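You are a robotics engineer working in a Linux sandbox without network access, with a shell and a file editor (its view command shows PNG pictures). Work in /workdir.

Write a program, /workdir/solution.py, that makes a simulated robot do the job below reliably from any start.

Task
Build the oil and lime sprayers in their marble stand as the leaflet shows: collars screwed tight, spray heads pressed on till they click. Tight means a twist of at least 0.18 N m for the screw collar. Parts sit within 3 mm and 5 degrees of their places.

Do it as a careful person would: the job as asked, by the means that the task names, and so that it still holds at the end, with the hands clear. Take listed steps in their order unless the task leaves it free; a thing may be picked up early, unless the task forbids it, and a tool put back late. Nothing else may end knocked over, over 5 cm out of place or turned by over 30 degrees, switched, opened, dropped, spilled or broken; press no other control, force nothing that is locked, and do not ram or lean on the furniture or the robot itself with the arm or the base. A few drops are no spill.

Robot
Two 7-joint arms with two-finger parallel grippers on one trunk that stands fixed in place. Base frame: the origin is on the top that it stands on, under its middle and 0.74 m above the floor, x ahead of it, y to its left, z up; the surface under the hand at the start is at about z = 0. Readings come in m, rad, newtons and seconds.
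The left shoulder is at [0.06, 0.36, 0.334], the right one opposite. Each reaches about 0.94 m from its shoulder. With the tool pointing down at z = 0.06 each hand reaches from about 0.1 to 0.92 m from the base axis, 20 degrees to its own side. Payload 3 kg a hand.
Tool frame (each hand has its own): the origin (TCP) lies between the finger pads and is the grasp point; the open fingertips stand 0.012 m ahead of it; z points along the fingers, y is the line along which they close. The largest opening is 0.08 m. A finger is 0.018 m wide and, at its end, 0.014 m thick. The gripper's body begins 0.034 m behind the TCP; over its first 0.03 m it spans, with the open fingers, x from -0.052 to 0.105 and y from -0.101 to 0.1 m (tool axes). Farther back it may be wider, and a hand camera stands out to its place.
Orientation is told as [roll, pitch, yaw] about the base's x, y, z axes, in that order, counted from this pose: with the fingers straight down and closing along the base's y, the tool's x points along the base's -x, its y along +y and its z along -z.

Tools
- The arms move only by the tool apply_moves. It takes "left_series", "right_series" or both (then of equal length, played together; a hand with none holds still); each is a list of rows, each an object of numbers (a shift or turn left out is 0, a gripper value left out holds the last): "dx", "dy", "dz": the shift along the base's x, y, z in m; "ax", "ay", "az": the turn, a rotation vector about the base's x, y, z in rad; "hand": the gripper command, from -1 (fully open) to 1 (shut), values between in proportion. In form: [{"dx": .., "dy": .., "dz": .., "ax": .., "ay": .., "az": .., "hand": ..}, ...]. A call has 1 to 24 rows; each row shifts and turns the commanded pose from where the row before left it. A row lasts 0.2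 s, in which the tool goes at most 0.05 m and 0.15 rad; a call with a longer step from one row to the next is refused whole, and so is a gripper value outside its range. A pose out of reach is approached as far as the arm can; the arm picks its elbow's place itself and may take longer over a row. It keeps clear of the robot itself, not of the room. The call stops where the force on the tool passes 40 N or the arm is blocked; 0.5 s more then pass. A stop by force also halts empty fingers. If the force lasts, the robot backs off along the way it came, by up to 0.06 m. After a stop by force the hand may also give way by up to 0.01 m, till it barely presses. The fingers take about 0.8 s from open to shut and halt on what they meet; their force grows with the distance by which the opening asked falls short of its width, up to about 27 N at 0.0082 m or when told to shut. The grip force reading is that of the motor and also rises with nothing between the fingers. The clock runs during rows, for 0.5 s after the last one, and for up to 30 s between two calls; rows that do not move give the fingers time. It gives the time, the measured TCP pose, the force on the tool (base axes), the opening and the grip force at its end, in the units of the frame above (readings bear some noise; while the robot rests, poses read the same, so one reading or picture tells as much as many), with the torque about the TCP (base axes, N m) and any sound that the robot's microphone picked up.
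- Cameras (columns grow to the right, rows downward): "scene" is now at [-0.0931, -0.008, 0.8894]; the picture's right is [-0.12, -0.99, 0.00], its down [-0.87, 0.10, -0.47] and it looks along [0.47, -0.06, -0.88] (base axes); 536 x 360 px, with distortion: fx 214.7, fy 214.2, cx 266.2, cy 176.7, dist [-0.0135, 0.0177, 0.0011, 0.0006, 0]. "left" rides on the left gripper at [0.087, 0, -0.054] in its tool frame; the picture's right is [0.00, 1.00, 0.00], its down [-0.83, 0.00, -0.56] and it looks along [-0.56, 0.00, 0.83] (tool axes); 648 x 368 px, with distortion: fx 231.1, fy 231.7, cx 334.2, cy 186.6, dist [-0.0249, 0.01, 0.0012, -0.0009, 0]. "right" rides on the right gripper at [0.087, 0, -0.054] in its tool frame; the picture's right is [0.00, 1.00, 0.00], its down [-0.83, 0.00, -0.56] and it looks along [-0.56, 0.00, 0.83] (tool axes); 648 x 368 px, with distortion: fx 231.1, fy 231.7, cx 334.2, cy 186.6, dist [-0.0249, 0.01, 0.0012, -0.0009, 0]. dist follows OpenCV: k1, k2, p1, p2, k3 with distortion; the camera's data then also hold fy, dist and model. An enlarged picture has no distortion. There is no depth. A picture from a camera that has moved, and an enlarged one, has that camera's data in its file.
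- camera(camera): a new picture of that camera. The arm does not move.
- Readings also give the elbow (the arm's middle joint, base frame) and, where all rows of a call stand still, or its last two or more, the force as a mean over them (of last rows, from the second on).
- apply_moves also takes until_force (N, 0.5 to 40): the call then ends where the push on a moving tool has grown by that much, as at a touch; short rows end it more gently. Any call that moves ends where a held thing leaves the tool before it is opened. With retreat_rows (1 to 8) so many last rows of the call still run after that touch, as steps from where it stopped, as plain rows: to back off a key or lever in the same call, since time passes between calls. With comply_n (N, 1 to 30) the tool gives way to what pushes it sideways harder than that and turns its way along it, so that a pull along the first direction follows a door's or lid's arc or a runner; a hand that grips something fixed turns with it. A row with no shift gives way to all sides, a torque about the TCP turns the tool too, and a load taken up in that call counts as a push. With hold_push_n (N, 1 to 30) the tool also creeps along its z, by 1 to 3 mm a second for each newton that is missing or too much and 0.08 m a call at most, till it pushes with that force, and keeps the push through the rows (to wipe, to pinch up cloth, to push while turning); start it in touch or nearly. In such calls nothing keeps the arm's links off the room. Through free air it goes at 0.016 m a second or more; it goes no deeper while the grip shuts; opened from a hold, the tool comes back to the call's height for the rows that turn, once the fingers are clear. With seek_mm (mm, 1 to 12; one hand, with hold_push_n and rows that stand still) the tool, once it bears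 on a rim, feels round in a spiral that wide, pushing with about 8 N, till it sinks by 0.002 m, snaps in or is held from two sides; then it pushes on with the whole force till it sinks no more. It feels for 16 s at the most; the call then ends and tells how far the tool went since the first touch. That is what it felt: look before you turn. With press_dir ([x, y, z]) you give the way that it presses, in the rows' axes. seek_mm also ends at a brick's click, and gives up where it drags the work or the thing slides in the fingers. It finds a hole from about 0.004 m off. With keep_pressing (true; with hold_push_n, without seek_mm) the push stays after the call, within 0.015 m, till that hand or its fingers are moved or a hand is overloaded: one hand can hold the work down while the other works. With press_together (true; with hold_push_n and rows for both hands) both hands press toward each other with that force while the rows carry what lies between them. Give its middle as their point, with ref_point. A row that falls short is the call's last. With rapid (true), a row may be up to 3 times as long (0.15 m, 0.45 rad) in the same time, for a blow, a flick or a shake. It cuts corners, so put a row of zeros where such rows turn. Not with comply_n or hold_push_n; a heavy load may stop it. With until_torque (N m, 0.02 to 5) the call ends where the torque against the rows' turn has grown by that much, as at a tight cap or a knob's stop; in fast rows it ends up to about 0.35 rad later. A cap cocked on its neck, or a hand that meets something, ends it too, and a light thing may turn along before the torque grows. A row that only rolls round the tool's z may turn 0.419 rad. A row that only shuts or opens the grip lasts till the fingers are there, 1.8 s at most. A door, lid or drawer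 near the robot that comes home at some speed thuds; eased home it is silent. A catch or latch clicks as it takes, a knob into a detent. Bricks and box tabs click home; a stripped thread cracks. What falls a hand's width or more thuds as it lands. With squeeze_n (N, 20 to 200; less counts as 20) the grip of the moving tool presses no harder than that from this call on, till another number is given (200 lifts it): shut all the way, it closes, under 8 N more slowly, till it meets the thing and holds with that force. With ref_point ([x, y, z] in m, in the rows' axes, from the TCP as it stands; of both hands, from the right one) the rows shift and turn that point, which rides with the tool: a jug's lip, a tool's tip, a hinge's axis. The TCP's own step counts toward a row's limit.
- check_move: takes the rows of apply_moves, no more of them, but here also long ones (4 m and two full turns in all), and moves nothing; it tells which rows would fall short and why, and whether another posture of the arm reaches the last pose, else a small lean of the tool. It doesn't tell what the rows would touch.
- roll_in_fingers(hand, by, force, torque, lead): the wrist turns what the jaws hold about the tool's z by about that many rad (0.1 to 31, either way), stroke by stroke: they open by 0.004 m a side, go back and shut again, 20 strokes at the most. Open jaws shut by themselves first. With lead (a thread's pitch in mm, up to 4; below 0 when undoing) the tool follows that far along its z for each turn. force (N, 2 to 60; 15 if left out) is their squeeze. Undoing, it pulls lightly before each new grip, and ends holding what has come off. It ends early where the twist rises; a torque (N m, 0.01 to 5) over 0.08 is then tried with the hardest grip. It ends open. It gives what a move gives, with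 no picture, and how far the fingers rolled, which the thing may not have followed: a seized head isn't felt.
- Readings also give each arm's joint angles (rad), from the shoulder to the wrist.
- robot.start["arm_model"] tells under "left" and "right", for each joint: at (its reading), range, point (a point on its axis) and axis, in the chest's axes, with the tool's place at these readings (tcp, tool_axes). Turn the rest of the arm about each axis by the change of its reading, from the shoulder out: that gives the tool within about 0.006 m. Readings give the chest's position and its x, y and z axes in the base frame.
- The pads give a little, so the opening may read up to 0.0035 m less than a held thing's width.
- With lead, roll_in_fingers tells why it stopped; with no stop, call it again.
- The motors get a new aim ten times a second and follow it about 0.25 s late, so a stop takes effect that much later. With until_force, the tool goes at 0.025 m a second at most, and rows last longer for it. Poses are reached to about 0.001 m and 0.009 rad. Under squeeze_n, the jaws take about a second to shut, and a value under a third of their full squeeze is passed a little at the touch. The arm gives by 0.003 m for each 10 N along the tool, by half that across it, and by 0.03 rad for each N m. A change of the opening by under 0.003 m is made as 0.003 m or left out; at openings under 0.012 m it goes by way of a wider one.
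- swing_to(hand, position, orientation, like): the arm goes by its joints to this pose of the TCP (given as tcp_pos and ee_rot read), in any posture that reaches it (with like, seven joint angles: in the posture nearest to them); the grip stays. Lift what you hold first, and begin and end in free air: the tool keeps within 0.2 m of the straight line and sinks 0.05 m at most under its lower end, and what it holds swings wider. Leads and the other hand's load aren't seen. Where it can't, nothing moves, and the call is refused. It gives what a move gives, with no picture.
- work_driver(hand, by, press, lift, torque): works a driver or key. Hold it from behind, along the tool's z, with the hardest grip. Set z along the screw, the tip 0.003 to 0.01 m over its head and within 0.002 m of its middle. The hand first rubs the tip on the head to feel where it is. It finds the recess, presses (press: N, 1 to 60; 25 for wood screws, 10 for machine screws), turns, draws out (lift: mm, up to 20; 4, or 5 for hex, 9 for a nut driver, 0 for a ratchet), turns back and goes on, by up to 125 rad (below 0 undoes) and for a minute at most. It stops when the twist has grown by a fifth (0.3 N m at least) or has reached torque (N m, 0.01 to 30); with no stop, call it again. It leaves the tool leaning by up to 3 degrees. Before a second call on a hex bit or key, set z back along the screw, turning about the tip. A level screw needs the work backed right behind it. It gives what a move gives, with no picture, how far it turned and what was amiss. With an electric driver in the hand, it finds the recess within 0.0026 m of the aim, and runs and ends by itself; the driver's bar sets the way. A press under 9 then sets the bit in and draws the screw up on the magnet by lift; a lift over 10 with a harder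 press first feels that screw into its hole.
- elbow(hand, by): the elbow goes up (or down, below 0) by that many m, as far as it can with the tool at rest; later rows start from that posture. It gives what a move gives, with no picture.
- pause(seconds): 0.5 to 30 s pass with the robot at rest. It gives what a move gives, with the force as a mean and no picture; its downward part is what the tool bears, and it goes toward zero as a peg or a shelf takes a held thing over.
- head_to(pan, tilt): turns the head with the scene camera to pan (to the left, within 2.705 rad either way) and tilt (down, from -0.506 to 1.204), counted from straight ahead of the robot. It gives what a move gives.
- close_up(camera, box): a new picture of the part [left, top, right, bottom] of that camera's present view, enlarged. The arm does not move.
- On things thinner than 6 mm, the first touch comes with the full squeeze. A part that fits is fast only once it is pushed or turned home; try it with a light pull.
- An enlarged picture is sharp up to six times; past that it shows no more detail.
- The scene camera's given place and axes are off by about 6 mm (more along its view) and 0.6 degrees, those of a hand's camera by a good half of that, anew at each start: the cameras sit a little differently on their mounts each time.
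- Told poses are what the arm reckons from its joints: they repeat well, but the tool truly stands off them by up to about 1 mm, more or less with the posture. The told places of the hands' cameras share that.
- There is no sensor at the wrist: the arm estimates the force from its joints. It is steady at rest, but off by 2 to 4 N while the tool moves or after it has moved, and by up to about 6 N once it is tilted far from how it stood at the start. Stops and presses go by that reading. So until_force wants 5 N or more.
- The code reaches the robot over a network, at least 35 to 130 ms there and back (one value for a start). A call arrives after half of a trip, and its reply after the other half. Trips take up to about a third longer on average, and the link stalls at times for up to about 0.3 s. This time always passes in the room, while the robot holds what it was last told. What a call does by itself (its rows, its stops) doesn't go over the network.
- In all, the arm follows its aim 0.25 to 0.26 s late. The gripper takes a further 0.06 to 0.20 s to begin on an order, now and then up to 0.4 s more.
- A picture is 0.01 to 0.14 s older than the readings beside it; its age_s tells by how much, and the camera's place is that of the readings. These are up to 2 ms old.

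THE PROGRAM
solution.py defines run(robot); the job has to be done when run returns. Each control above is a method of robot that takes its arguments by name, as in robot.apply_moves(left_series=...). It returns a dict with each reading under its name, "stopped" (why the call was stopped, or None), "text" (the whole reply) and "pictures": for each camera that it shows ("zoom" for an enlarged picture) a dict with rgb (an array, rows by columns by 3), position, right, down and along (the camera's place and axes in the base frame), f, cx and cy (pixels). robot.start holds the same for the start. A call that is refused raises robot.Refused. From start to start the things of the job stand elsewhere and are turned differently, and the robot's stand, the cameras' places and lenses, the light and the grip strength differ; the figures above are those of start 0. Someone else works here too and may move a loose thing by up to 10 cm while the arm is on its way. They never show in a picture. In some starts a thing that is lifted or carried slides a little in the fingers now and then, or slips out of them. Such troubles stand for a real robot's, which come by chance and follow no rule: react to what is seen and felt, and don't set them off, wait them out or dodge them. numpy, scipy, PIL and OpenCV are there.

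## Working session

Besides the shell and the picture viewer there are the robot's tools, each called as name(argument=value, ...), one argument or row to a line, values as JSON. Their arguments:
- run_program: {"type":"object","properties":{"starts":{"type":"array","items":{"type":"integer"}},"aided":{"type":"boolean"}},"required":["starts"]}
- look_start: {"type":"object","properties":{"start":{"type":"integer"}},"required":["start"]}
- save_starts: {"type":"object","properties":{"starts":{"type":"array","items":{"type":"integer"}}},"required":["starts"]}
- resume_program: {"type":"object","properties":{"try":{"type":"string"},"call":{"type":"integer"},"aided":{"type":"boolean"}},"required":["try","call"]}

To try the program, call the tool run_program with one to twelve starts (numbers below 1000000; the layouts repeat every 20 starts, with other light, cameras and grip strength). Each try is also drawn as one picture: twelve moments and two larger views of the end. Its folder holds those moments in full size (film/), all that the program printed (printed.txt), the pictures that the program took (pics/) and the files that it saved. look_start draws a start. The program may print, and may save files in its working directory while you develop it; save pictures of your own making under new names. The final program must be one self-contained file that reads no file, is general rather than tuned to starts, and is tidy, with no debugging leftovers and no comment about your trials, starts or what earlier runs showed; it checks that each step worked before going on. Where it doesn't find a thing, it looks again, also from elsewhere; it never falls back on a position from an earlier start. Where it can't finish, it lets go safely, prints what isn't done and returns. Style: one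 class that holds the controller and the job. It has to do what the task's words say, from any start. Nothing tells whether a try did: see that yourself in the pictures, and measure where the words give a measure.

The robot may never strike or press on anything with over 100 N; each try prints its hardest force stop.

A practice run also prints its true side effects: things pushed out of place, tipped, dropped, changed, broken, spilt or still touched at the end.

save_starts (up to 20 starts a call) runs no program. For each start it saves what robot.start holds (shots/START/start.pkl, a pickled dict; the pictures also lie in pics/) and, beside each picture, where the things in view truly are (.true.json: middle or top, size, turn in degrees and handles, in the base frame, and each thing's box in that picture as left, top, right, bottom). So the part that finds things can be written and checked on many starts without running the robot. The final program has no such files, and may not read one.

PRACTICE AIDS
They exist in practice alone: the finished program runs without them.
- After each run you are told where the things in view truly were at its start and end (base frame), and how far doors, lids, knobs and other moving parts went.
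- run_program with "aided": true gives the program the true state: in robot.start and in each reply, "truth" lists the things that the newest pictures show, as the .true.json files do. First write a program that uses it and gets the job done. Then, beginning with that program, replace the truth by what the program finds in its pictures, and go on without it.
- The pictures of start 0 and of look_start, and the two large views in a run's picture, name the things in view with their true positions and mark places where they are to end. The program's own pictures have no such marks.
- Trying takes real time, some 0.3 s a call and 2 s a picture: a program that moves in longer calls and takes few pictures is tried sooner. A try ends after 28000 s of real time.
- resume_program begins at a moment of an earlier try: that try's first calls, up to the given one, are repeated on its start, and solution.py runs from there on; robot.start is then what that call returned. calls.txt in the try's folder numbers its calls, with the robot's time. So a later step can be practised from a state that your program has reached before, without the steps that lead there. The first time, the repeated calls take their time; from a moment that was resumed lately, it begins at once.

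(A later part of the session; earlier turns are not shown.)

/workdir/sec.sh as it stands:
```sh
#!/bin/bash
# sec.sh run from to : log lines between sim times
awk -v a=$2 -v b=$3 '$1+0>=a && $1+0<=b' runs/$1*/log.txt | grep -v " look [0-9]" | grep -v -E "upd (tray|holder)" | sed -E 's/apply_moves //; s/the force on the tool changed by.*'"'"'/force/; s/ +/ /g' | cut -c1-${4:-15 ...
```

View /workdir/runs/037_start81/film.png

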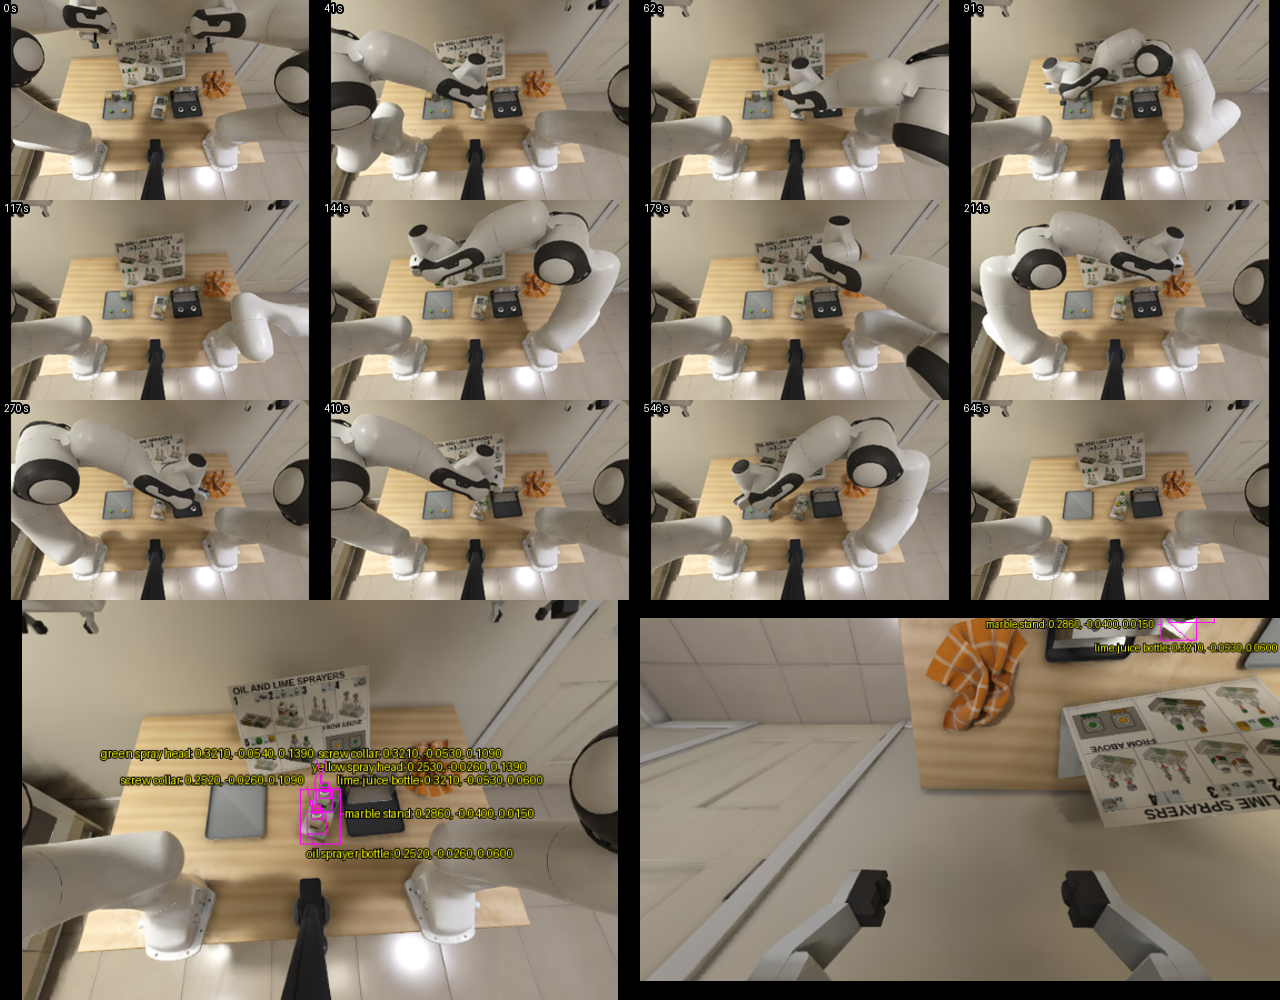

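```bash
cd /workdir && grep -E "roll_in|screw|upd stand" runs/037_start81/log.txt | sed -E 's/ +/ /g' | cut -c1-260 | sed -n '9,40p'; echo; grep -h "roll_in" runs/03[067]_start*/log.txt | sed -E 's/^ *[0-9.]+ +//; s/F \[.*//; s/[0-9]+\.[0-9]+/X/g; s/[0-9]+/N/g' | sort | uniq -c | sort -rn | cut -c1-260
```

```text
 167.7 upd stand/- at [286.6 -34.6 0. ] -14deg m0.66 ERR [-1.4 0.4 0. ] -0.1
 181.8 upd stand/- at [287. -34.9 0. ] -14deg m0.78 ERR [-1. 0.1 0. ] -0.1
 201.3 upd stand/- at [286.9 -34.6 0. ] -14deg m0.79 ERR [-1.1 0.4 0. ] -0.1
 231.3 upd stand/- at [287. -35. 0.] -14deg m0.82 ERR [-1. 0. 0.] -0.4
 248.2 upd stand/- at [287. -35.4 0. ] -14deg m0.83 ERR [-1. -0.4 0. ] -0.4
 256.3 upd stand/- at [287.6 -35.3 0. ] -14deg m0.67 ERR [-0.4 -0.3 0. ] -0.3
 272.9 upd stand/- at [287.5 -35.8 0. ] -14deg m0.81 ERR [-0.5 -0.8 0. ] -0.4
 340.7 msg roll_in_fingers ['fingers rolled: 17.453', 'strokes: 6'] F [ 1.2 0.1 -0.7]
 366.7 msg roll_in_fingers ['fingers rolled: 1.937', 'strokes: 3', 'stopped: the twist at the wrist rose to the torque asked for'] F [ 1.2 -0.3 -0.7]
 366.7 screw True foot [252.3 -26.4 101.3]
 370.5 upd stand/- at [286.1 -40.1 0. ] -22deg m0.81 ERR [ 0.1 -0.1 0. ] -0.4
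 384.3 upd stand/- at [286.3 -39.7 0. ] -23deg m0.68 ERR [0.3 0.3 0. ] -0.5
 387.6 upd stand/- at [286.5 -39.8 0. ] -22deg m0.61 ERR [0.5 0.2 0. ] -0.2
 410.3 upd stand/- at [285.8 -39.8 0. ] -22deg m0.82 ERR [-0.2 0.2 0. ] -0.4
 488.5 msg roll_in_fingers ['fingers rolled: 17.104', 'strokes: 6'] F [ 0.4 -0.4 0.7]
 514.8 msg roll_in_fingers ['fingers rolled: 2.059', 'strokes: 3', 'stopped: the twist at the wrist rose to the torque asked for'] F [-0.7 -1. -1.7]
 514.8 screw True foot [319.3 -54.1 103.6]
 518.6 upd stand/- at [285.9 -39.9 0. ] -22deg m0.82 ERR [-0.1 0.1 0. ] -0.4
 568.4 upd stand/- at [285.9 -39.1 0. ] -22deg m0.71 ERR [-0.1 0.9 0. ] -0.1
 583.5 upd stand/- at [286. -38.9 0. ] -22deg m0.70 ERR [0. 1.1 0. ] -0.1
 622.0 upd stand/- at [285.6 -39.1 0. ] -22deg m0.69 ERR [-0.4 0.9 0. ] -0.3
 635.6 upd stand/- at [285.6 -39.1 0. ] -22deg m0.68 ERR [-0.4 0.9 0. ] -0.3

     64 msg roll_in_fingers ['fingers rolled: X', 'strokes: N', 'stopped: the twist at the wrist rose to the torque asked for'] 
     35 msg roll_in_fingers ['fingers rolled: X', 'strokes: N'] 
```

run_program(
  starts=[92,93,94,95,96,97,98,99,1004,1017,1019,1000],
  aided=true,
)

```text
start 92: the program ran to its end; ended at 611 s after 327 calls; force stops 0; side effects: none; picture: runs/038_start92/film.png
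truly, at the start (base frame, m): marble stand middle [0.314, -0.088, 0.015], turned 52.0 degrees; oil sprayer bottle middle [0.365, 0.17, 0.056], turned -90.0 degrees; spray pump middle [0.363, -0.265, 0.074], turned -92.0 degrees; lime juice bottle middle [0.365, 0.08, 0.056], turned -90.0 degrees; spray pump middle [0.36, -0.337, 0.074], turned -92.0 degrees; screw collar middle [0.273, -0.257, 0.012], turned -92.0 degrees; yellow spray head middle [0.277, 0.085, 0.013], turned -90.0 degrees; screw collar middle [0.27, -0.337, 0.012], turned -92.0 degrees; green spray head middle [0.277, 0.165, 0.013], turned -90.0 degrees; pump holder middle [0.362, -0.301, 0.056], turned -92.0 degrees; sprayer leaflet middle [0.559, -0.018, 0.133], turned -92.0 degrees; orange napkin middle [0.464, -0.525, 0.019], its own corners [[0.527, -0.49, 0.018], [0.559, -0.611, 0.021], [0.444, -0.645, 0.001], [0.387, -0.42, 0.001]], 38% lying open; black tray middle [0.317, -0.299, 0.007], turned -92.0 degrees; grey tray middle [0.325, 0.125, 0.007], turned -90.0 degrees
truly, at the end (base frame, m): marble stand middle [0.315, -0.087, 0.015], turned 47.0 degrees; oil sprayer bottle middle [0.29, -0.114, 0.06], turned -132.0 degrees; spray pump middle [0.339, -0.059, 0.079], turned -43.0 degrees; lime juice bottle middle [0.34, -0.059, 0.06], turned -133.0 degrees; screw collar middle [0.29, -0.114, 0.109], turned -115.0 degrees; yellow spray head middle [0.29, -0.114, 0.139], turned 47.0 degrees; screw collar middle [0.34, -0.059, 0.109], turned 136.0 degrees; green spray head middle [0.339, -0.059, 0.139], turned 47.0 degrees

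start 93: the program ran to its end; ended at 806 s after 579 calls; force stops 0; side effects: none; picture: runs/038_start93/film.png
truly, at the start (base frame, m): marble stand middle [0.27, 0.07, 0.015], turned 167.0 degrees; oil sprayer bottle middle [0.315, 0.32, 0.056], turned -90.0 degrees; spray pump middle [0.317, -0.111, 0.074], turned -94.0 degrees; lime juice bottle middle [0.315, 0.23, 0.056], turned -90.0 degrees; spray pump middle [0.312, -0.182, 0.074], turned -94.0 degrees; screw collar middle [0.228, -0.1, 0.012], turned -94.0 degrees; yellow spray head middle [0.227, 0.235, 0.013], turned -90.0 degrees; screw collar middle [0.222, -0.18, 0.012], turned -94.0 degrees; green spray head middle [0.227, 0.315, 0.013], turned -90.0 degrees; sprayer leaflet middle [0.524, 0.064, 0.133], turned -86.0 degrees; pump holder middle [0.315, -0.146, 0.056], turned -94.0 degrees; grey tray middle [0.275, 0.275, 0.007], turned -90.0 degrees; black tray middle [0.27, -0.143, 0.007], turned -94.0 degrees
truly, at the end (base frame, m): marble stand middle [0.27, 0.07, 0.015], turned 167.0 degrees; oil sprayer bottle middle [0.306, 0.062, 0.06], turned -102.0 degrees; spray pump middle [0.235, 0.079, 0.079], turned -102.0 degrees; lime juice bottle middle [0.235, 0.079, 0.06], turned -103.0 degrees; screw collar middle [0.306, 0.062, 0.109], turned 108.0 degrees; yellow spray head middle [0.306, 0.062, 0.139], turned 167.0 degrees; screw collar middle [0.235, 0.079, 0.109], turned -92.0 degrees; green spray head middle [0.235, 0.079, 0.139], turned 168.0 degrees
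554 head inspect; 664 head make_fast; 667 head inspect; 698 head inspect; 722 head inspect; 747 head inspect; 772 head inspect;

start 94: the program ran to its end; ended at 672 s after 345 calls; force stops 0; side effects: none; picture: runs/038_start94/film.png
truly, at the start (base frame, m): marble stand middle [0.36, 0.036, 0.015], turned -173.0 degrees; oil sprayer bottle middle [0.361, 0.261, 0.056], turned -92.0 degrees; spray pump middle [0.364, -0.151, 0.074], turned -93.0 degrees; lime juice bottle middle [0.357, 0.171, 0.056], turned -92.0 degrees; spray pump middle [0.36, -0.223, 0.074], turned -93.0 degrees; screw collar middle [0.274, -0.142, 0.012], turned -93.0 degrees; yellow spray head middle [0.269, 0.18, 0.013], turned -92.0 degrees; screw collar middle [0.27, -0.221, 0.012], turned -93.0 degrees; green spray head middle [0.272, 0.26, 0.013], turned -92.0 degrees; sprayer leaflet middle [0.572, -0.031, 0.133], turned -92.0 degrees; pump holder middle [0.362, -0.187, 0.056], turned -93.0 degrees; black tray middle [0.317, -0.184, 0.007], turned -93.0 degrees; grey tray middle [0.319, 0.218, 0.007], turned -92.0 degrees; orange napkin middle [0.464, -0.425, 0.019], its own corners [[0.526, -0.39, 0.018], [0.559, -0.511, 0.021], [0.444, -0.545, 0.001], [0.387, -0.32, 0.001]], 38% lying open
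truly, at the end (base frame, m): marble stand middle [0.36, 0.036, 0.015], turned -173.0 degrees; oil sprayer bottle middle [0.396, 0.041, 0.06], turned -83.0 degrees; spray pump middle [0.323, 0.033, 0.079], turned -84.0 degrees; lime juice bottle middle [0.323, 0.033, 0.06], turned -83.0 degrees; spray pump middle [0.396, 0.042, 0.079], turned -84.0 degrees; screw collar middle [0.396, 0.041, 0.109], turned 68.0 degrees; yellow spray head middle [0.396, 0.042, 0.139], turned -175.0 degrees; screw collar middle [0.323, 0.033, 0.109], turned -123.0 degrees; green spray head middle [0.323, 0.033, 0.139], turned -173.0 degrees
242 collar look_round;

start 95: the program ran to its end; ended at 132 s after 68 calls; force stops 0; side effects: none; picture: runs/038_start95/film.png
truly, at the start (base frame, m): marble stand middle [0.358, 0.031, 0.015], turned -128.0 degrees; oil sprayer bottle middle [0.365, 0.27, 0.056], turned -90.0 degrees; spray pump middle [0.357, -0.17, 0.074], turned -90.0 degrees; lime juice bottle middle [0.365, 0.18, 0.056], turned -90.0 degrees; spray pump middle [0.357, -0.242, 0.074], turned -90.0 degrees; screw collar middle [0.267, -0.166, 0.012], turned -90.0 degrees; screw collar middle [0.267, -0.246, 0.012], turned -90.0 degrees; sprayer leaflet middle [0.577, 0.04, 0.133], turned -89.0 degrees; grey tray middle [0.325, 0.225, 0.007], turned -90.0 degrees; pump holder middle [0.357, -0.206, 0.056], turned -90.0 degrees; orange napkin middle [0.464, -0.425, 0.019], its own corners [[0.526, -0.39, 0.018], [0.559, -0.511, 0.021], [0.444, -0.545, 0.001], [0.387, -0.32, 0.001]], 38% lying open
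truly, at the end (base frame, m): marble stand middle [0.358, 0.031, 0.015], turned -128.0 degrees; oil sprayer bottle middle [0.365, 0.27, 0.056], turned -90.0 degrees; spray pump middle [0.357, -0.17, 0.074], turned -90.0 degrees; lime juice bottle middle [0.365, 0.18, 0.056], turned -90.0 degrees; spray pump middle [0.357, -0.242, 0.074], turned -90.0 degrees; screw collar middle [0.267, -0.166, 0.012], turned -90.0 degrees; yellow spray head middle [0.277, 0.185, 0.013], turned -90.0 degrees; screw collar middle [0.267, -0.246, 0.012], turned -90.0 degrees; green spray head middle [0.277, 0.265, 0.013], turned -90.0 degrees
Stopped: could not measure the right camera on the stand.
Not done: oil bottle, lime bottle, oil pump, lime pump, oil collar, lime collar, oil head, lime head.

start 96: the program ran to its end; ended at 640 s after 346 calls; force stops 0; side effects: none; picture: runs/038_start96/film.png
truly, at the start (base frame, m): marble stand middle [0.35, -0.099, 0.015], turned 150.0 degrees; oil sprayer bottle middle [0.352, 0.15, 0.056], turned -81.0 degrees; spray pump middle [0.371, -0.269, 0.074], turned -98.0 degrees; lime juice bottle middle [0.367, 0.061, 0.056], turned -81.0 degrees; spray pump middle [0.361, -0.34, 0.074], turned -98.0 degrees; screw collar middle [0.282, -0.253, 0.012], turned -98.0 degrees; yellow spray head middle [0.279, 0.052, 0.013], turned -81.0 degrees; screw collar middle [0.271, -0.332, 0.012], turned -98.0 degrees; green spray head middle [0.266, 0.131, 0.013], turned -81.0 degrees; orange napkin middle [0.464, -0.525, 0.019], its own corners [[0.527, -0.49, 0.018], [0.559, -0.611, 0.021], [0.444, -0.645, 0.001], [0.387, -0.42, 0.001]], 38% lying open; sprayer leaflet middle [0.578, -0.07, 0.133], turned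 -87.0 degrees; pump holder middle [0.366, -0.304, 0.056], turned -98.0 degrees; black tray middle [0.321, -0.298, 0.007], turned -98.0 degrees; grey tray middle [0.32, 0.099, 0.007], turned -81.0 degrees
truly, at the end (base frame, m): marble stand middle [0.35, -0.099, 0.015], turned 150.0 degrees; oil sprayer bottle middle [0.382, -0.118, 0.06], turned -119.0 degrees; spray pump middle [0.317, -0.081, 0.079], turned -119.0 degrees; lime juice bottle middle [0.318, -0.081, 0.06], turned -30.0 degrees; spray pump middle [0.382, -0.119, 0.079], turned -118.0 degrees; screw collar middle [0.382, -0.118, 0.109], turned 79.0 degrees; yellow spray head middle [0.382, -0.119, 0.139], turned 151.0 degrees; screw collar middle [0.318, -0.081, 0.109], turned -106.0 degrees; green spray head middle [0.317, -0.081, 0.139], turned 150.0 degrees

start 97: the program ran to its end; ended at 700 s after 391 calls; force stops 0; side effects: none; picture: runs/038_start97/film.png
truly, at the start (base frame, m): marble stand middle [0.294, -0.011, 0.015], turned -169.0 degrees; oil sprayer bottle middle [0.299, 0.22, 0.056], turned -88.0 degrees; spray pump middle [0.32, -0.219, 0.074], turned -90.0 degrees; lime juice bottle middle [0.302, 0.13, 0.056], turned -88.0 degrees; spray pump middle [0.32, -0.291, 0.074], turned -90.0 degrees; screw collar middle [0.23, -0.215, 0.012], turned -90.0 degrees; yellow spray head middle [0.214, 0.132, 0.013], turned -88.0 degrees; screw collar middle [0.23, -0.295, 0.012], turned -90.0 degrees; green spray head middle [0.211, 0.212, 0.013], turned -88.0 degrees; sprayer leaflet middle [0.527, -0.118, 0.133], turned -91.0 degrees; pump holder middle [0.32, -0.255, 0.056], turned -90.0 degrees; orange napkin middle [0.414, -0.475, 0.019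], its own corners [[0.476, -0.44, 0.018], [0.509, -0.561, 0.021], [0.394, -0.595, 0.001], [0.337, -0.37, 0.001]], 38% lying open; grey tray middle [0.26, 0.174, 0.007], turned -88.0 degrees; black tray middle [0.275, -0.255, 0.007], turned -90.0 degrees
truly, at the end (base frame, m): marble stand middle [0.294, -0.014, 0.015], turned 180.0 degrees; oil sprayer bottle middle [0.331, -0.013, 0.06], turned -90.0 degrees; spray pump middle [0.257, -0.013, 0.079], turned -146.0 degrees; lime juice bottle middle [0.257, -0.013, 0.06], turned -90.0 degrees; screw collar middle [0.331, -0.013, 0.109], turned 128.0 degrees; yellow spray head middle [0.331, -0.013, 0.139], turned 180.0 degrees; screw collar middle [0.257, -0.013, 0.109], turned -130.0 degrees; green spray head middle [0.257, -0.013, 0.139], turned 179.0 degrees
668 head inspect;

start 98: the program ran to its end; ended at 739 s after 473 calls; force stops 0; side effects: none; picture: runs/038_start98/film.png
truly, at the start (base frame, m): marble stand middle [0.226, 0.067, 0.015], turned 31.0 degrees; oil sprayer bottle middle [0.314, 0.304, 0.056], turned -90.0 degrees; spray pump middle [0.323, -0.105, 0.074], turned -93.0 degrees; lime juice bottle middle [0.315, 0.214, 0.056], turned -90.0 degrees; spray pump middle [0.32, -0.177, 0.074], turned -93.0 degrees; screw collar middle [0.234, -0.097, 0.012], turned -93.0 degrees; yellow spray head middle [0.227, 0.219, 0.013], turned -90.0 degrees; screw collar middle [0.23, -0.177, 0.012], turned -93.0 degrees; green spray head middle [0.226, 0.299, 0.013], turned -90.0 degrees; sprayer leaflet middle [0.512, 0.017, 0.133], turned -93.0 degrees; pump holder middle [0.322, -0.141, 0.056], turned -93.0 degrees; grey tray middle [0.275, 0.259, 0.007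], turned -90.0 degrees; black tray middle [0.277, -0.139, 0.007], turned -93.0 degrees; orange napkin middle [0.414, -0.375, 0.019], its own corners [[0.476, -0.34, 0.018], [0.509, -0.461, 0.021], [0.394, -0.495, 0.001], [0.337, -0.27, 0.001]], 38% lying open
truly, at the end (base frame, m): marble stand middle [0.226, 0.068, 0.015], turned 30.0 degrees; oil sprayer bottle middle [0.194, 0.049, 0.06], turned -59.0 degrees; lime juice bottle middle [0.258, 0.086, 0.06], turned -61.0 degrees; spray pump middle [0.258, 0.086, 0.079], turned -60.0 degrees; screw collar middle [0.194, 0.049, 0.109], turned -38.0 degrees; yellow spray head middle [0.194, 0.05, 0.139], turned 29.0 degrees; screw collar middle [0.258, 0.086, 0.109], turned 133.0 degrees; green spray head middle [0.258, 0.086, 0.139], turned 32.0 degrees
686 head make_fast; 689 head inspect;

start 99: the program ran to its end; ended at 738 s after 431 calls; force stops 0; side effects: none; picture: runs/038_start99/film.png
truly, at the start (base frame, m): marble stand middle [0.249, -0.09, 0.015], turned 158.0 degrees; oil sprayer bottle middle [0.317, 0.167, 0.056], turned -90.0 degrees; spray pump middle [0.302, -0.252, 0.074], turned -84.0 degrees; lime juice bottle middle [0.317, 0.077, 0.056], turned -90.0 degrees; spray pump middle [0.31, -0.324, 0.074], turned -84.0 degrees; screw collar middle [0.212, -0.258, 0.012], turned -84.0 degrees; yellow spray head middle [0.229, 0.082, 0.013], turned -90.0 degrees; screw collar middle [0.221, -0.338, 0.012], turned -84.0 degrees; green spray head middle [0.229, 0.162, 0.013], turned -90.0 degrees; sprayer leaflet middle [0.525, -0.096, 0.133], turned -90.0 degrees; orange napkin middle [0.414, -0.525, 0.019], its own corners [[0.477, -0.49, 0.018],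 [0.509, -0.611, 0.021], [0.394, -0.645, 0.001], [0.337, -0.42, 0.001]], 38% lying open; pump holder middle [0.306, -0.288, 0.056], turned -84.0 degrees; black tray middle [0.261, -0.293, 0.007], turned -84.0 degrees; grey tray middle [0.277, 0.122, 0.007], turned -90.0 degrees
truly, at the end (base frame, m): marble stand middle [0.249, -0.09, 0.015], turned 158.0 degrees; oil sprayer bottle middle [0.283, -0.104, 0.06], turned -111.0 degrees; lime juice bottle middle [0.214, -0.076, 0.06], turned -111.0 degrees; spray pump middle [0.214, -0.076, 0.079], turned -90.0 degrees; screw collar middle [0.283, -0.104, 0.109], turned 101.0 degrees; yellow spray head middle [0.283, -0.103, 0.139], turned 157.0 degrees; screw collar middle [0.214, -0.076, 0.109], turned -109.0 degrees; green spray head middle [0.214, -0.076, 0.139], turned 159.0 degrees
447 collar make_fast; 451 collar inspect; 639 head inspect;

start 1004: the program ran to its end; ended at 671 s after 404 calls; force stops 0; side effects: none; picture: runs/038_start1004/film.png
truly, at the start (base frame, m): marble stand middle [0.28, -0.024, 0.015], turned 99.0 degrees; oil sprayer bottle middle [0.315, 0.22, 0.056], turned -90.0 degrees; spray pump middle [0.303, -0.195, 0.074], turned -73.0 degrees; lime juice bottle middle [0.315, 0.13, 0.056], turned -90.0 degrees; spray pump middle [0.325, -0.264, 0.074], turned -73.0 degrees; screw collar middle [0.216, -0.217, 0.012], turned -73.0 degrees; yellow spray head middle [0.227, 0.135, 0.013], turned -90.0 degrees; screw collar middle [0.24, -0.294, 0.012], turned -73.0 degrees; green spray head middle [0.227, 0.215, 0.013], turned -90.0 degrees; sprayer leaflet middle [0.521, -0.009, 0.133], turned -89.0 degrees; pump holder middle [0.314, -0.229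, 0.056], turned -73.0 degrees; black tray middle [0.271, -0.242, 0.007], turned -73.0 degrees; orange napkin middle [0.414, -0.475, 0.019], its own corners [[0.477, -0.44, 0.018], [0.509, -0.561, 0.021], [0.394, -0.595, 0.001], [0.337, -0.37, 0.001]], 38% lying open
truly, at the end (base frame, m): marble stand middle [0.28, -0.024, 0.015], turned 97.0 degrees; oil sprayer bottle middle [0.284, -0.06, 0.06], turned -83.0 degrees; lime juice bottle middle [0.276, 0.013, 0.06], turned -81.0 degrees; spray pump middle [0.275, 0.013, 0.079], turned -164.0 degrees; screw collar middle [0.284, -0.06, 0.109], turned -65.0 degrees; yellow spray head middle [0.284, -0.06, 0.139], turned 97.0 degrees; screw collar middle [0.276, 0.013, 0.109], turned -159.0 degrees; green spray head middle [0.275, 0.013, 0.139], turned 96.0 degrees
583 head inspect;

start 1017: the program ran to its end; ended at 114 s after 186 calls; force stops 0; side effects: none; picture: runs/038_start1017/film.png
truly, at the start (base frame, m): marble stand middle [0.294, -0.011, 0.015], turned -169.0 degrees; oil sprayer bottle middle [0.299, 0.22, 0.056], turned -88.0 degrees; spray pump middle [0.32, -0.219, 0.074], turned -90.0 degrees; lime juice bottle middle [0.302, 0.13, 0.056], turned -88.0 degrees; spray pump middle [0.32, -0.291, 0.074], turned -90.0 degrees; screw collar middle [0.23, -0.215, 0.012], turned -90.0 degrees; yellow spray head middle [0.214, 0.132, 0.013], turned -88.0 degrees; screw collar middle [0.23, -0.295, 0.012], turned -90.0 degrees; green spray head middle [0.211, 0.212, 0.013], turned -88.0 degrees; sprayer leaflet middle [0.527, -0.118, 0.133], turned -91.0 degrees; pump holder middle [0.32, -0.255, 0.056], turned -90.0 degrees; black tray middle [0.275, -0.255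, 0.007], turned -90.0 degrees; orange napkin middle [0.414, -0.475, 0.019], its own corners [[0.476, -0.44, 0.018], [0.509, -0.561, 0.021], [0.394, -0.595, 0.001], [0.337, -0.37, 0.001]], 38% lying open; grey tray middle [0.26, 0.174, 0.007], turned -88.0 degrees
truly, at the end (base frame, m): marble stand middle [0.294, -0.011, 0.015], turned -169.0 degrees; oil sprayer bottle middle [0.299, 0.22, 0.056], turned -88.0 degrees; spray pump middle [0.361, -0.206, 0.074], turned -91.0 degrees; lime juice bottle middle [0.302, 0.13, 0.056], turned -88.0 degrees; spray pump middle [0.359, -0.278, 0.074], turned -91.0 degrees; screw collar middle [0.271, -0.2, 0.012], turned -91.0 degrees; yellow spray head middle [0.214, 0.132, 0.013], turned -88.0 degrees; screw collar middle [0.269, -0.28, 0.012], turned -91.0 degrees; green spray head middle [0.211, 0.212, 0.013], turned -88.0 degrees
96 None make_room; Stopped: no hand can get at the collar.
Not done: oil bottle, lime bottle, oil pump, lime pump, oil collar, lime collar, oil head, lime head.

start 1019: the program ran to its end; ended at 716 s after 434 calls; force stops 0; side effects: none; picture: runs/038_start1019/film.png
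truly, at the start (base frame, m): marble stand middle [0.249, -0.09, 0.015], turned 158.0 degrees; oil sprayer bottle middle [0.317, 0.167, 0.056], turned -90.0 degrees; spray pump middle [0.302, -0.252, 0.074], turned -84.0 degrees; lime juice bottle middle [0.317, 0.077, 0.056], turned -90.0 degrees; spray pump middle [0.31, -0.324, 0.074], turned -84.0 degrees; screw collar middle [0.212, -0.258, 0.012], turned -84.0 degrees; yellow spray head middle [0.229, 0.082, 0.013], turned -90.0 degrees; screw collar middle [0.221, -0.338, 0.012], turned -84.0 degrees; green spray head middle [0.229, 0.162, 0.013], turned -90.0 degrees; sprayer leaflet middle [0.525, -0.096, 0.133], turned -90.0 degrees; orange napkin middle [0.414, -0.525, 0.019], its own corners [[0.477, -0.49, 0.018], [0.509, -0.611, 0.021], [0.394, -0.645, 0.001], [0.337, -0.42, 0.001]], 38% lying open; pump holder middle [0.306, -0.288, 0.056], turned -84.0 degrees; black tray middle [0.261, -0.293, 0.007], turned -84.0 degrees
truly, at the end (base frame, m): marble stand middle [0.249, -0.09, 0.015], turned 158.0 degrees; oil sprayer bottle middle [0.283, -0.104, 0.06], turned -113.0 degrees; spray pump middle [0.283, -0.104, 0.079], turned -113.0 degrees; lime juice bottle middle [0.215, -0.076, 0.06], turned -112.0 degrees; spray pump middle [0.215, -0.076, 0.079], turned -86.0 degrees; screw collar middle [0.283, -0.104, 0.109], turned 96.0 degrees; yellow spray head middle [0.283, -0.104, 0.139], turned 158.0 degrees; screw collar middle [0.215, -0.076, 0.109], turned -142.0 degrees; green spray head middle [0.215, -0.076, 0.139], turned 159.0 degrees
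450 collar make_fast; 453 collar inspect;

start 1000: the program ran to its end; ended at 209 s after 129 calls; force stops 0; side effects: none; picture: runs/038_start1000/film.png
truly, at the start (base frame, m): marble stand middle [0.35, -0.095, 0.015], turned -141.0 degrees; oil sprayer bottle middle [0.365, 0.17, 0.056], turned -90.0 degrees; spray pump middle [0.358, -0.26, 0.074], turned -81.0 degrees; lime juice bottle middle [0.365, 0.08, 0.056], turned -90.0 degrees; spray pump middle [0.369, -0.331, 0.074], turned -81.0 degrees; screw collar middle [0.269, -0.27, 0.012], turned -81.0 degrees; yellow spray head middle [0.277, 0.085, 0.013], turned -90.0 degrees; screw collar middle [0.281, -0.349, 0.012], turned -81.0 degrees; green spray head middle [0.277, 0.165, 0.013], turned -90.0 degrees; pump holder middle [0.364, -0.295, 0.056], turned -81.0 degrees; sprayer leaflet middle [0.566, -0.146, 0.133], turned -87.0 degrees; black tray middle [0.319, -0.302, 0.007], turned -81.0 degrees; orange napkin middle [0.464, -0.525, 0.019], its own corners [[0.527, -0.49, 0.018], [0.559, -0.611, 0.021], [0.444, -0.645, 0.001], [0.387, -0.42, 0.001]], 38% lying open; grey tray middle [0.325, 0.125, 0.007], turned -90.0 degrees
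truly, at the end (base frame, m): marble stand middle [0.35, -0.095, 0.015], turned -141.0 degrees; oil sprayer bottle middle [0.379, -0.071, 0.06], turned -141.0 degrees; spray pump middle [0.358, -0.26, 0.074], turned -81.0 degrees; lime juice bottle middle [0.337, -0.106, 0.062], turned -51.0 degrees; spray pump middle [0.369, -0.331, 0.074], turned -81.0 degrees; screw collar middle [0.269, -0.27, 0.012], turned -81.0 degrees; yellow spray head middle [0.277, 0.085, 0.013], turned -90.0 degrees; screw collar middle [0.281, -0.349, 0.012], turned -81.0 degrees; green spray head middle [0.277, 0.165, 0.013], turned -90.0 degrees
121 bottle insert; 140 bottle look_round; Stopped: could not find: bottle.
Not done: lime bottle, oil pump, lime pump, oil collar, lime collar, oil head, lime head.
```

```bash
cd /workdir; bash sec.sh 038_start1000 88 210 170 | head -70
```

```text
 92.3 msg ['stopped in row 14 (left hand): force] F [ 0.6 -2.5 -0.7]
 92.3 insert True foot [377.7 -71.3 7.6]
 92.3 make_fast True 
 96.5 upd stand/- at [349.7 -94.4 0. ] -141deg m0.78 ERR [-0.3 0.6 0. ] 0.1
 96.5 upd bottle/y at [378.2 -71. 8.1] -52deg m0.77 ERR [0.2 1. 0.1] -0.5
 96.5 inspect True bottle/y at [378.2 -71. 8. ] -52deg m0.77 ERR [0.2 1. 0. ] -0.5
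 96.5 ==== bottle green
 96.5 plan left 0.00 lean 0.00 h 0.0760
 103.0 upd bottle/g at [364.8 80.2 4. ] -0deg m0.67 ERR [-0.2 0.2 0. ] -0.5
 103.0 upd head/y at [276.7 86.4 4. ] 0deg m0.50 ERR [-0.3 1.4 0. ] 90.0
 103.0 upd head/g at [276.8 165.5 4. ] 0deg m0.88 ERR [-0.2 0.5 0. ] 90.0
 103.0 look_round True 
 103.0 plan left -0.01 lean 0.00 h 0.0760
 105.4 upd bottle/g at [364.9 80.4 4. ] -0deg m0.78 ERR [-0.1 0.4 0. ] -0.2
 112.6 grasp held [ -1. -0.4 -76.3] w 44.0
 115.6 check_grip True bottle/g at [363.9 80.1 164.5] -0deg m0.49 ERR [-0.1 0.1 0.5] -0.5 held [ -0.9 -0.1 -81.9] w 43.7
 118.3 upd stand/- at [350. -94.9 0. ] -141deg m0.84 ERR [-0. 0.1 0. ] 0.0
 118.3 check_grip True bottle/g at [ 320.8 -118.8 163.8] 38deg m0.62 ERR [ 0.8 -0.8 -0.2] -0.7 held [ -0.6 -0.6 -81.5] w 43.7
 118.3 carry True 
 120.7 msg ['stopped in row 9 (left hand): the held thing left the tool; the commanded p'] F [-0.1 -0.6 0.8]
 120.7 SHORT left [ 321.4 -117.4 116.5] [ 322.1 -118. 122.9] (np.float64(0.6958714897449676),) 0.69
 120.7 !! insert False foot [ 321.9 -118.5 41.4]
 120.7 plan left 0.68 lean 0.00 h 0.0760
 123.5 NOT LOCATED bottle/g at [ 322.1 -118. 4. ] 39deg m0.62 ERR [-14.9 -12. -3. ] -0.1 TILT 36 (0.015,)
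 123.5 NOT LOCATED bottle/g at [ 322.1 -118. 4. ] 39deg m0.62 ERR [-14.9 -12. -3. ] -0.1 TILT 36 (0.11, 3.141592653589793)
 130.9 park left 0.54 0.01
 130.9 NOT LOCATED bottle/g at [ 322.1 -118. 4. ] 39deg m0.00 ERR [-14.9 -12. -3. ] -0.1 TILT 36 ((0.2, 0.44), 3.141592653589793, [np.float64(0.31), np.float64(0.0), np.f
 130.9 NOT LOCATED bottle/g at [ 322.1 -118. 4. ] 39deg m0.00 ERR [-14.9 -12. -3. ] -0.1 TILT 36 ((0.2, 0.44), 3.141592653589793, [np.float64(0.31), np.float64(0.0), np.f
 130.9 NOT LOCATED bottle/g at [ 322.1 -118. 4. ] 39deg m0.00 ERR [-14.9 -12. -3. ] -0.1 TILT 36 ((0.2, 0.44), 3.141592653589793, [np.float64(0.31), np.float64(0.0), np.f
 136.4 NOT LOCATED bottle/g at [ 322.1 -118. 4. ] 39deg m0.00 ERR [-14.9 -12. -3. ] -0.1 TILT 36 ((0.2, 0.44), 3.141592653589793, [np.float64(0.31), np.float64(0.0), np.f
 139.5 upd bottle/g at [349.4 -95.9 0. ] 40deg m0.59 ERR [12.4 10.1 -7. ] 1.2 TILT 36
 139.5 upd bottle/g at [ 343.1 -101. 0. ] 40deg m0.60 ERR [ 6.1 5. -7. ] 0.9 TILT 36
 139.5 search None 
 139.5 !! look_round False 
 145.1 park left 1.14 0.08
 145.1 plan left 0.70 lean 0.00 h 0.0760
 149.6 NOT LOCATED bottle/g at [ 343.1 -101. 0. ] 40deg m0.60 ERR [ 6.1 5. -7. ] 0.9 TILT 36 (0.015,)
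 149.6 NOT LOCATED bottle/g at [ 343.1 -101. 0. ] 40deg m0.60 ERR [ 6.1 5. -7. ] 0.9 TILT 36 (0.11, 3.141592653589793)
 155.5 park left 1.11 0.04
 155.5 NOT LOCATED bottle/g at [ 343.1 -101. 0. ] 40deg m0.00 ERR [ 6.1 5. -7. ] 0.9 TILT 36 ((0.2, 0.44), 3.141592653589793, [np.float64(0.31), np.float64(0.0), np.float
 155.5 NOT LOCATED bottle/g at [ 343.1 -101. 0. ] 40deg m0.00 ERR [ 6.1 5. -7. ] 0.9 TILT 36 ((0.2, 0.44), 3.141592653589793, [np.float64(0.31), np.float64(0.0), np.float
 155.5 NOT LOCATED bottle/g at [ 343.1 -101. 0. ] 40deg m0.00 ERR [ 6.1 5. -7. ] 0.9 TILT 36 ((0.2, 0.44), 3.141592653589793, [np.float64(0.31), np.float64(0.0), np.float
 161.0 NOT LOCATED bottle/g at [ 343.1 -101. 0. ] 40deg m0.00 ERR [ 6.1 5. -7. ] 0.9 TILT 36 ((0.2, 0.44), 3.141592653589793, [np.float64(0.31), np.float64(0.0), np.float
 164.2 NOT LOCATED bottle/g at [ 343.1 -101. 0. ] 40deg m0.00 ERR [ 6.1 5. -7. ] 0.9 TILT 36 ((0.2, 0.44), 3.141592653589793, [np.float64(0.31), np.float64(0.0), np.float
 169.8 park left 1.93 0.10
 173.7 NOT LOCATED bottle/g at [ 343.1 -101. 0. ] 40deg m0.00 ERR [ 6.1 5. -7. ] 0.9 TILT 36 ((0.2, 0.44), 3.141592653589793, [np.float64(0.31), np.float64(0.0), np.float
 176.9 NOT LOCATED bottle/g at [ 343.1 -101. 0. ] 40deg m0.00 ERR [ 6.1 5. -7. ] 0.9 TILT 36 ((0.2, 0.44), 3.141592653589793, [np.float64(0.31), np.float64(0.0), np.float
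 182.7 park right 1.93 0.10
 182.7 NOT LOCATED bottle/g at [ 343.1 -101. 0. ] 40deg m0.00 ERR [ 6.1 5. -7. ] 0.9 TILT 36 ((0.2, 0.44), 3.141592653589793, [np.float64(0.31), np.float64(0.0), np.float
 182.7 NOT LOCATED bottle/g at [ 343.1 -101. 0. ] 40deg m0.00 ERR [ 6.1 5. -7. ] 0.9 TILT 36 ((0.2, 0.44), 3.141592653589793, [np.float64(0.31), np.float64(0.0), np.float
 182.7 NOT LOCATED bottle/g at [ 343.1 -101. 0. ] 40deg m0.00 ERR [ 6.1 5. -7. ] 0.9 TILT 36 ((0.2, 0.44), 3.141592653589793, [np.float64(0.31), np.float64(0.0), np.float
 188.2 NOT LOCATED bottle/g at [ 343.1 -101. 0. ] 40deg m0.00 ERR [ 6.1 5. -7. ] 0.9 TILT 36 ((0.2, 0.44), 3.141592653589793, [np.float64(0.31), np.float64(0.0), np.float
 191.1 NOT LOCATED bottle/g at [ 343.1 -101. 0. ] 40deg m0.00 ERR [ 6.1 5. -7. ] 0.9 TILT 36 ((0.2, 0.44), 3.141592653589793, [np.float64(0.31), np.float64(0.0), np.float
 196.4 park left 1.86 0.16
 200.4 NOT LOCATED bottle/g at [ 343.1 -101. 0. ] 40deg m0.00 ERR [ 6.1 5. -7. ] 0.9 TILT 36 ((0.2, 0.44), 3.141592653589793, [np.float64(0.31), np.float64(0.0), np.float
 203.4 NOT LOCATED bottle/g at [ 343.1 -101. 0. ] 40deg m0.00 ERR [ 6.1 5. -7. ] 0.9 TILT 36 ((0.2, 0.44), 3.141592653589793, [np.float64(0.31), np.float64(0.0), np.float
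 208.8 park right 1.88 0.13
```

```bash
cd /workdir && bash sec.sh 038_start95 0 140 170 | head -50; echo; bash sec.sh 038_start1017 0 140 170 | head -70
```

```text
 3.8 park left 0.17 0.15
 6.4 park right 0.08 0.14
 6.4 upd leaflet/- at [577.2 46.7 0. ] -90deg m0.70
 6.4 upd leaflet/- at [577.3 46.7 0. ] -90deg m0.70
 6.4 upd stand/- at [356.4 36.3 0. ] -128deg m0.62 ERR [-1.6 5.3 0. ] 0.2
 6.4 upd stand/- at [356.4 36.3 0. ] -128deg m0.62 ERR [-1.6 5.3 0. ] 0.2
 6.4 upd bottle/y at [363.3 274.5 4. ] 1deg m0.52 ERR [-1.7 4.5 0. ] 0.8
 6.4 upd bottle/y at [363.3 274.5 4. ] 1deg m0.52 ERR [-1.7 4.5 -0. ] 1.0
 6.4 upd bottle/g at [363.7 184.9 4. ] 1deg m0.65 ERR [-1.3 4.9 0. ] 0.7
 6.4 upd bottle/g at [363.7 184.9 4. ] 1deg m0.65 ERR [-1.3 4.9 0. ] 0.7
 6.4 upd collar/y at [ 266. -159. 4.] 0deg m0.77 ERR [-1. 7. 0.] 
 6.4 upd collar/y at [ 266. -159. 4.] 0deg m0.77 ERR [-1. 7. 0.] 
 6.4 NOT LOCATED collar/g at [0. 0. 4.] 0deg m0.00 ERR [-267. 166. 0.] ((0.2, 0.44), 3.141592653589793, [np.float64(0.31), np.float64(0.0), np.float64(0.004)])
 6.4 upd head/y at [276.1 189.8 4. ] 0deg m0.67 ERR [-0.9 4.8 0. ] 90.0
 6.4 upd head/y at [276.1 189.8 4. ] 0deg m0.66 ERR [-0.9 4.8 0. ] 90.0
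 6.4 upd head/g at [275.9 269.6 4. ] 0deg m0.63 ERR [-1.1 4.6 0. ] 90.0
 6.4 upd head/g at [275.9 269.6 4. ] 0deg m0.63 ERR [-1.1 4.6 0. ] 90.0
 6.4 NOT LOCATED collar/g at [0. 0. 4.] 0deg m0.00 ERR [-267. 166. 0.] ((0.2, 0.44), 3.141592653589793, [np.float64(0.31), np.float64(0.0), np.float64(0.004)])
 6.4 NOT LOCATED collar/g at [0. 0. 4.] 0deg m0.00 ERR [-267. 166. 0.] ((0.2, 0.44), 3.141592653589793, [np.float64(0.31), np.float64(0.0), np.float64(0.004)])
 21.6 upd collar/g at [ 261. -246.1 4. ] 0deg m0.71 ERR [-6. -0.1 0. ] 
 21.6 upd collar/g at [ 261. -246.1 4. ] 0deg m0.71 ERR [-6. -0.1 0. ] 
 21.6 search None 
 39.2 upd stand/- at [357.5 30.2 0. ] -128deg m0.78 ERR [-0.5 -0.8 0. ] -0.2
 39.2 calibrate [ 1.1 -6. 0. ] mount [2.9 3.4 0.3] [-0. -0.2 -0.3]
 49.7 park left 1.51 0.01
 76.3 park right 0.69 0.00
 76.3 upd stand/- at [357.5 30.2 -0. ] -128deg m0.62 ERR [-0.5 -0.8 -0. ] 0.2
 76.3 upd stand/- at [357.5 30.2 -0. ] -128deg m0.62 ERR [-0.5 -0.8 -0. ] 0.2
 76.3 search None 
 104.5 park right 0.65 0.01
 104.5 upd stand/- at [357.5 30.2 -0. ] -128deg m0.62 ERR [-0.5 -0.8 -0. ] 0.2
 104.5 upd stand/- at [357.5 30.2 0. ] -128deg m0.63 ERR [-0.5 -0.8 0. ] 0.2
 104.5 search None 
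 132.3 park right 0.65 0.00
 132.3 upd stand/- at [357.5 30.2 0. ] -128deg m0.62 ERR [-0.5 -0.8 0. ] 0.2
 132.3 upd stand/- at [357.5 30.2 0. ] -128deg m0.62 ERR [-0.5 -0.8 0. ] 0.2
 132.3 search None 

 4.2 park left 0.09 0.22
 8.0 park right 0.11 0.14
 8.0 upd leaflet/- at [ 518.6 -117. 0. ] -92deg m0.67
 8.0 upd leaflet/- at [ 518.6 -117. 0. ] -92deg m0.67
 8.0 upd stand/- at [295.5 -8.2 0. ] -169deg m0.67 ERR [1.5 2.8 0. ] -0.2
 8.0 upd stand/- at [295.5 -8.2 0. ] -169deg m0.67 ERR [1.5 2.8 0. ] -0.2
 8.0 upd bottle/y at [300.5 220.6 4. ] 2deg m0.48 ERR [1.5 0.6 0. ] 0.4
 8.0 upd bottle/y at [300.5 220.6 4. ] 3deg m0.48 ERR [1.5 0.6 0. ] 0.6
 8.0 NOT LOCATED bottle/g at [0. 0. 4.] 0deg m0.00 ERR [-302. -130. 0.] -2.0 ((0.2, 0.44), 3.141592653589793, [np.float64(0.31), np.float64(0.0), np.float64(0.004)])
 8.0 upd collar/y at [ 230.8 -208.9 4. ] 0deg m0.78 ERR [0.8 6.1 0. ] 
 8.0 upd collar/y at [ 230.8 -208.9 4. ] 0deg m0.78 ERR [0.8 6.1 0. ] 
 8.0 upd collar/g at [ 230.4 -287.7 4. ] 0deg m0.76 ERR [0.4 7.3 0. ] 
 8.0 upd collar/g at [ 230.4 -287.7 4. ] 0deg m0.76 ERR [0.4 7.3 0. ] 
 8.0 upd head/y at [216.6 134. 4. ] 0deg m0.49 ERR [2.6 2. 0. ] 88.0
 8.0 upd head/y at [216.6 134. 4. ] 0deg m0.49 ERR [2.6 2. 0. ] 88.0
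 8.0 upd head/g at [214.2 213.2 4. ] 0deg m0.56 ERR [3.2 1.2 0. ] 88.0
 8.0 upd head/g at [214.2 213.1 4. ] 0deg m0.56 ERR [3.2 1.1 0. ] 88.0
 8.0 upd bottle/g at [303.2 131.5 4. ] 2deg m0.62 ERR [1.2 1.5 0. ] 0.1
 8.0 upd bottle/g at [303.2 131.5 4. ] 2deg m0.62 ERR [1.2 1.5 0. ] 0.1
 8.0 search None 
 40.8 upd stand/- at [295.4 -11.5 0. ] -169deg m0.80 ERR [ 1.4 -0.5 0. ] 0.4
 40.8 calibrate [-0.1 -3.3 -0. ] mount [ 0.9 2. -8.2] [-0.1 0.1 -0.6]
 48.9 park left 1.61 0.01
 66.7 upd stand/- at [294.9 -11.7 0. ] -169deg m0.77 ERR [ 0.9 -0.7 0. ] 0.2
 66.7 calibrate [-0.6 -0.2 0. ] mount [-2. 3.1 -2.4] [-0.4 -0.3 0.2]
 66.7 survey None 
 73.0 park right 1.04 0.29
 73.0 plan left -0.52 lean 0.00 h 0.0145
 96.2 upd collar/y at [ 272. -200.3 4. ] 0deg m0.77 ERR [ 1. -0.3 0. ] 
 96.2 upd collar/y at [ 272. -200.3 4. ] 0deg m0.77 ERR [ 1. -0.3 0. ] 
 96.2 upd collar/g at [ 270.7 -280.3 4. ] 0deg m0.72 ERR [ 1.7 -0.3 0. ] 
 96.2 upd collar/g at [ 270.7 -280.3 4. ] 0deg m0.72 ERR [ 1.7 -0.3 0. ] 
 96.2 look_round True 
 96.2 draw_tray True 
 96.2 make_room True 
 96.2 !! make_room False 
 114.2 park left 0.81 0.04
```

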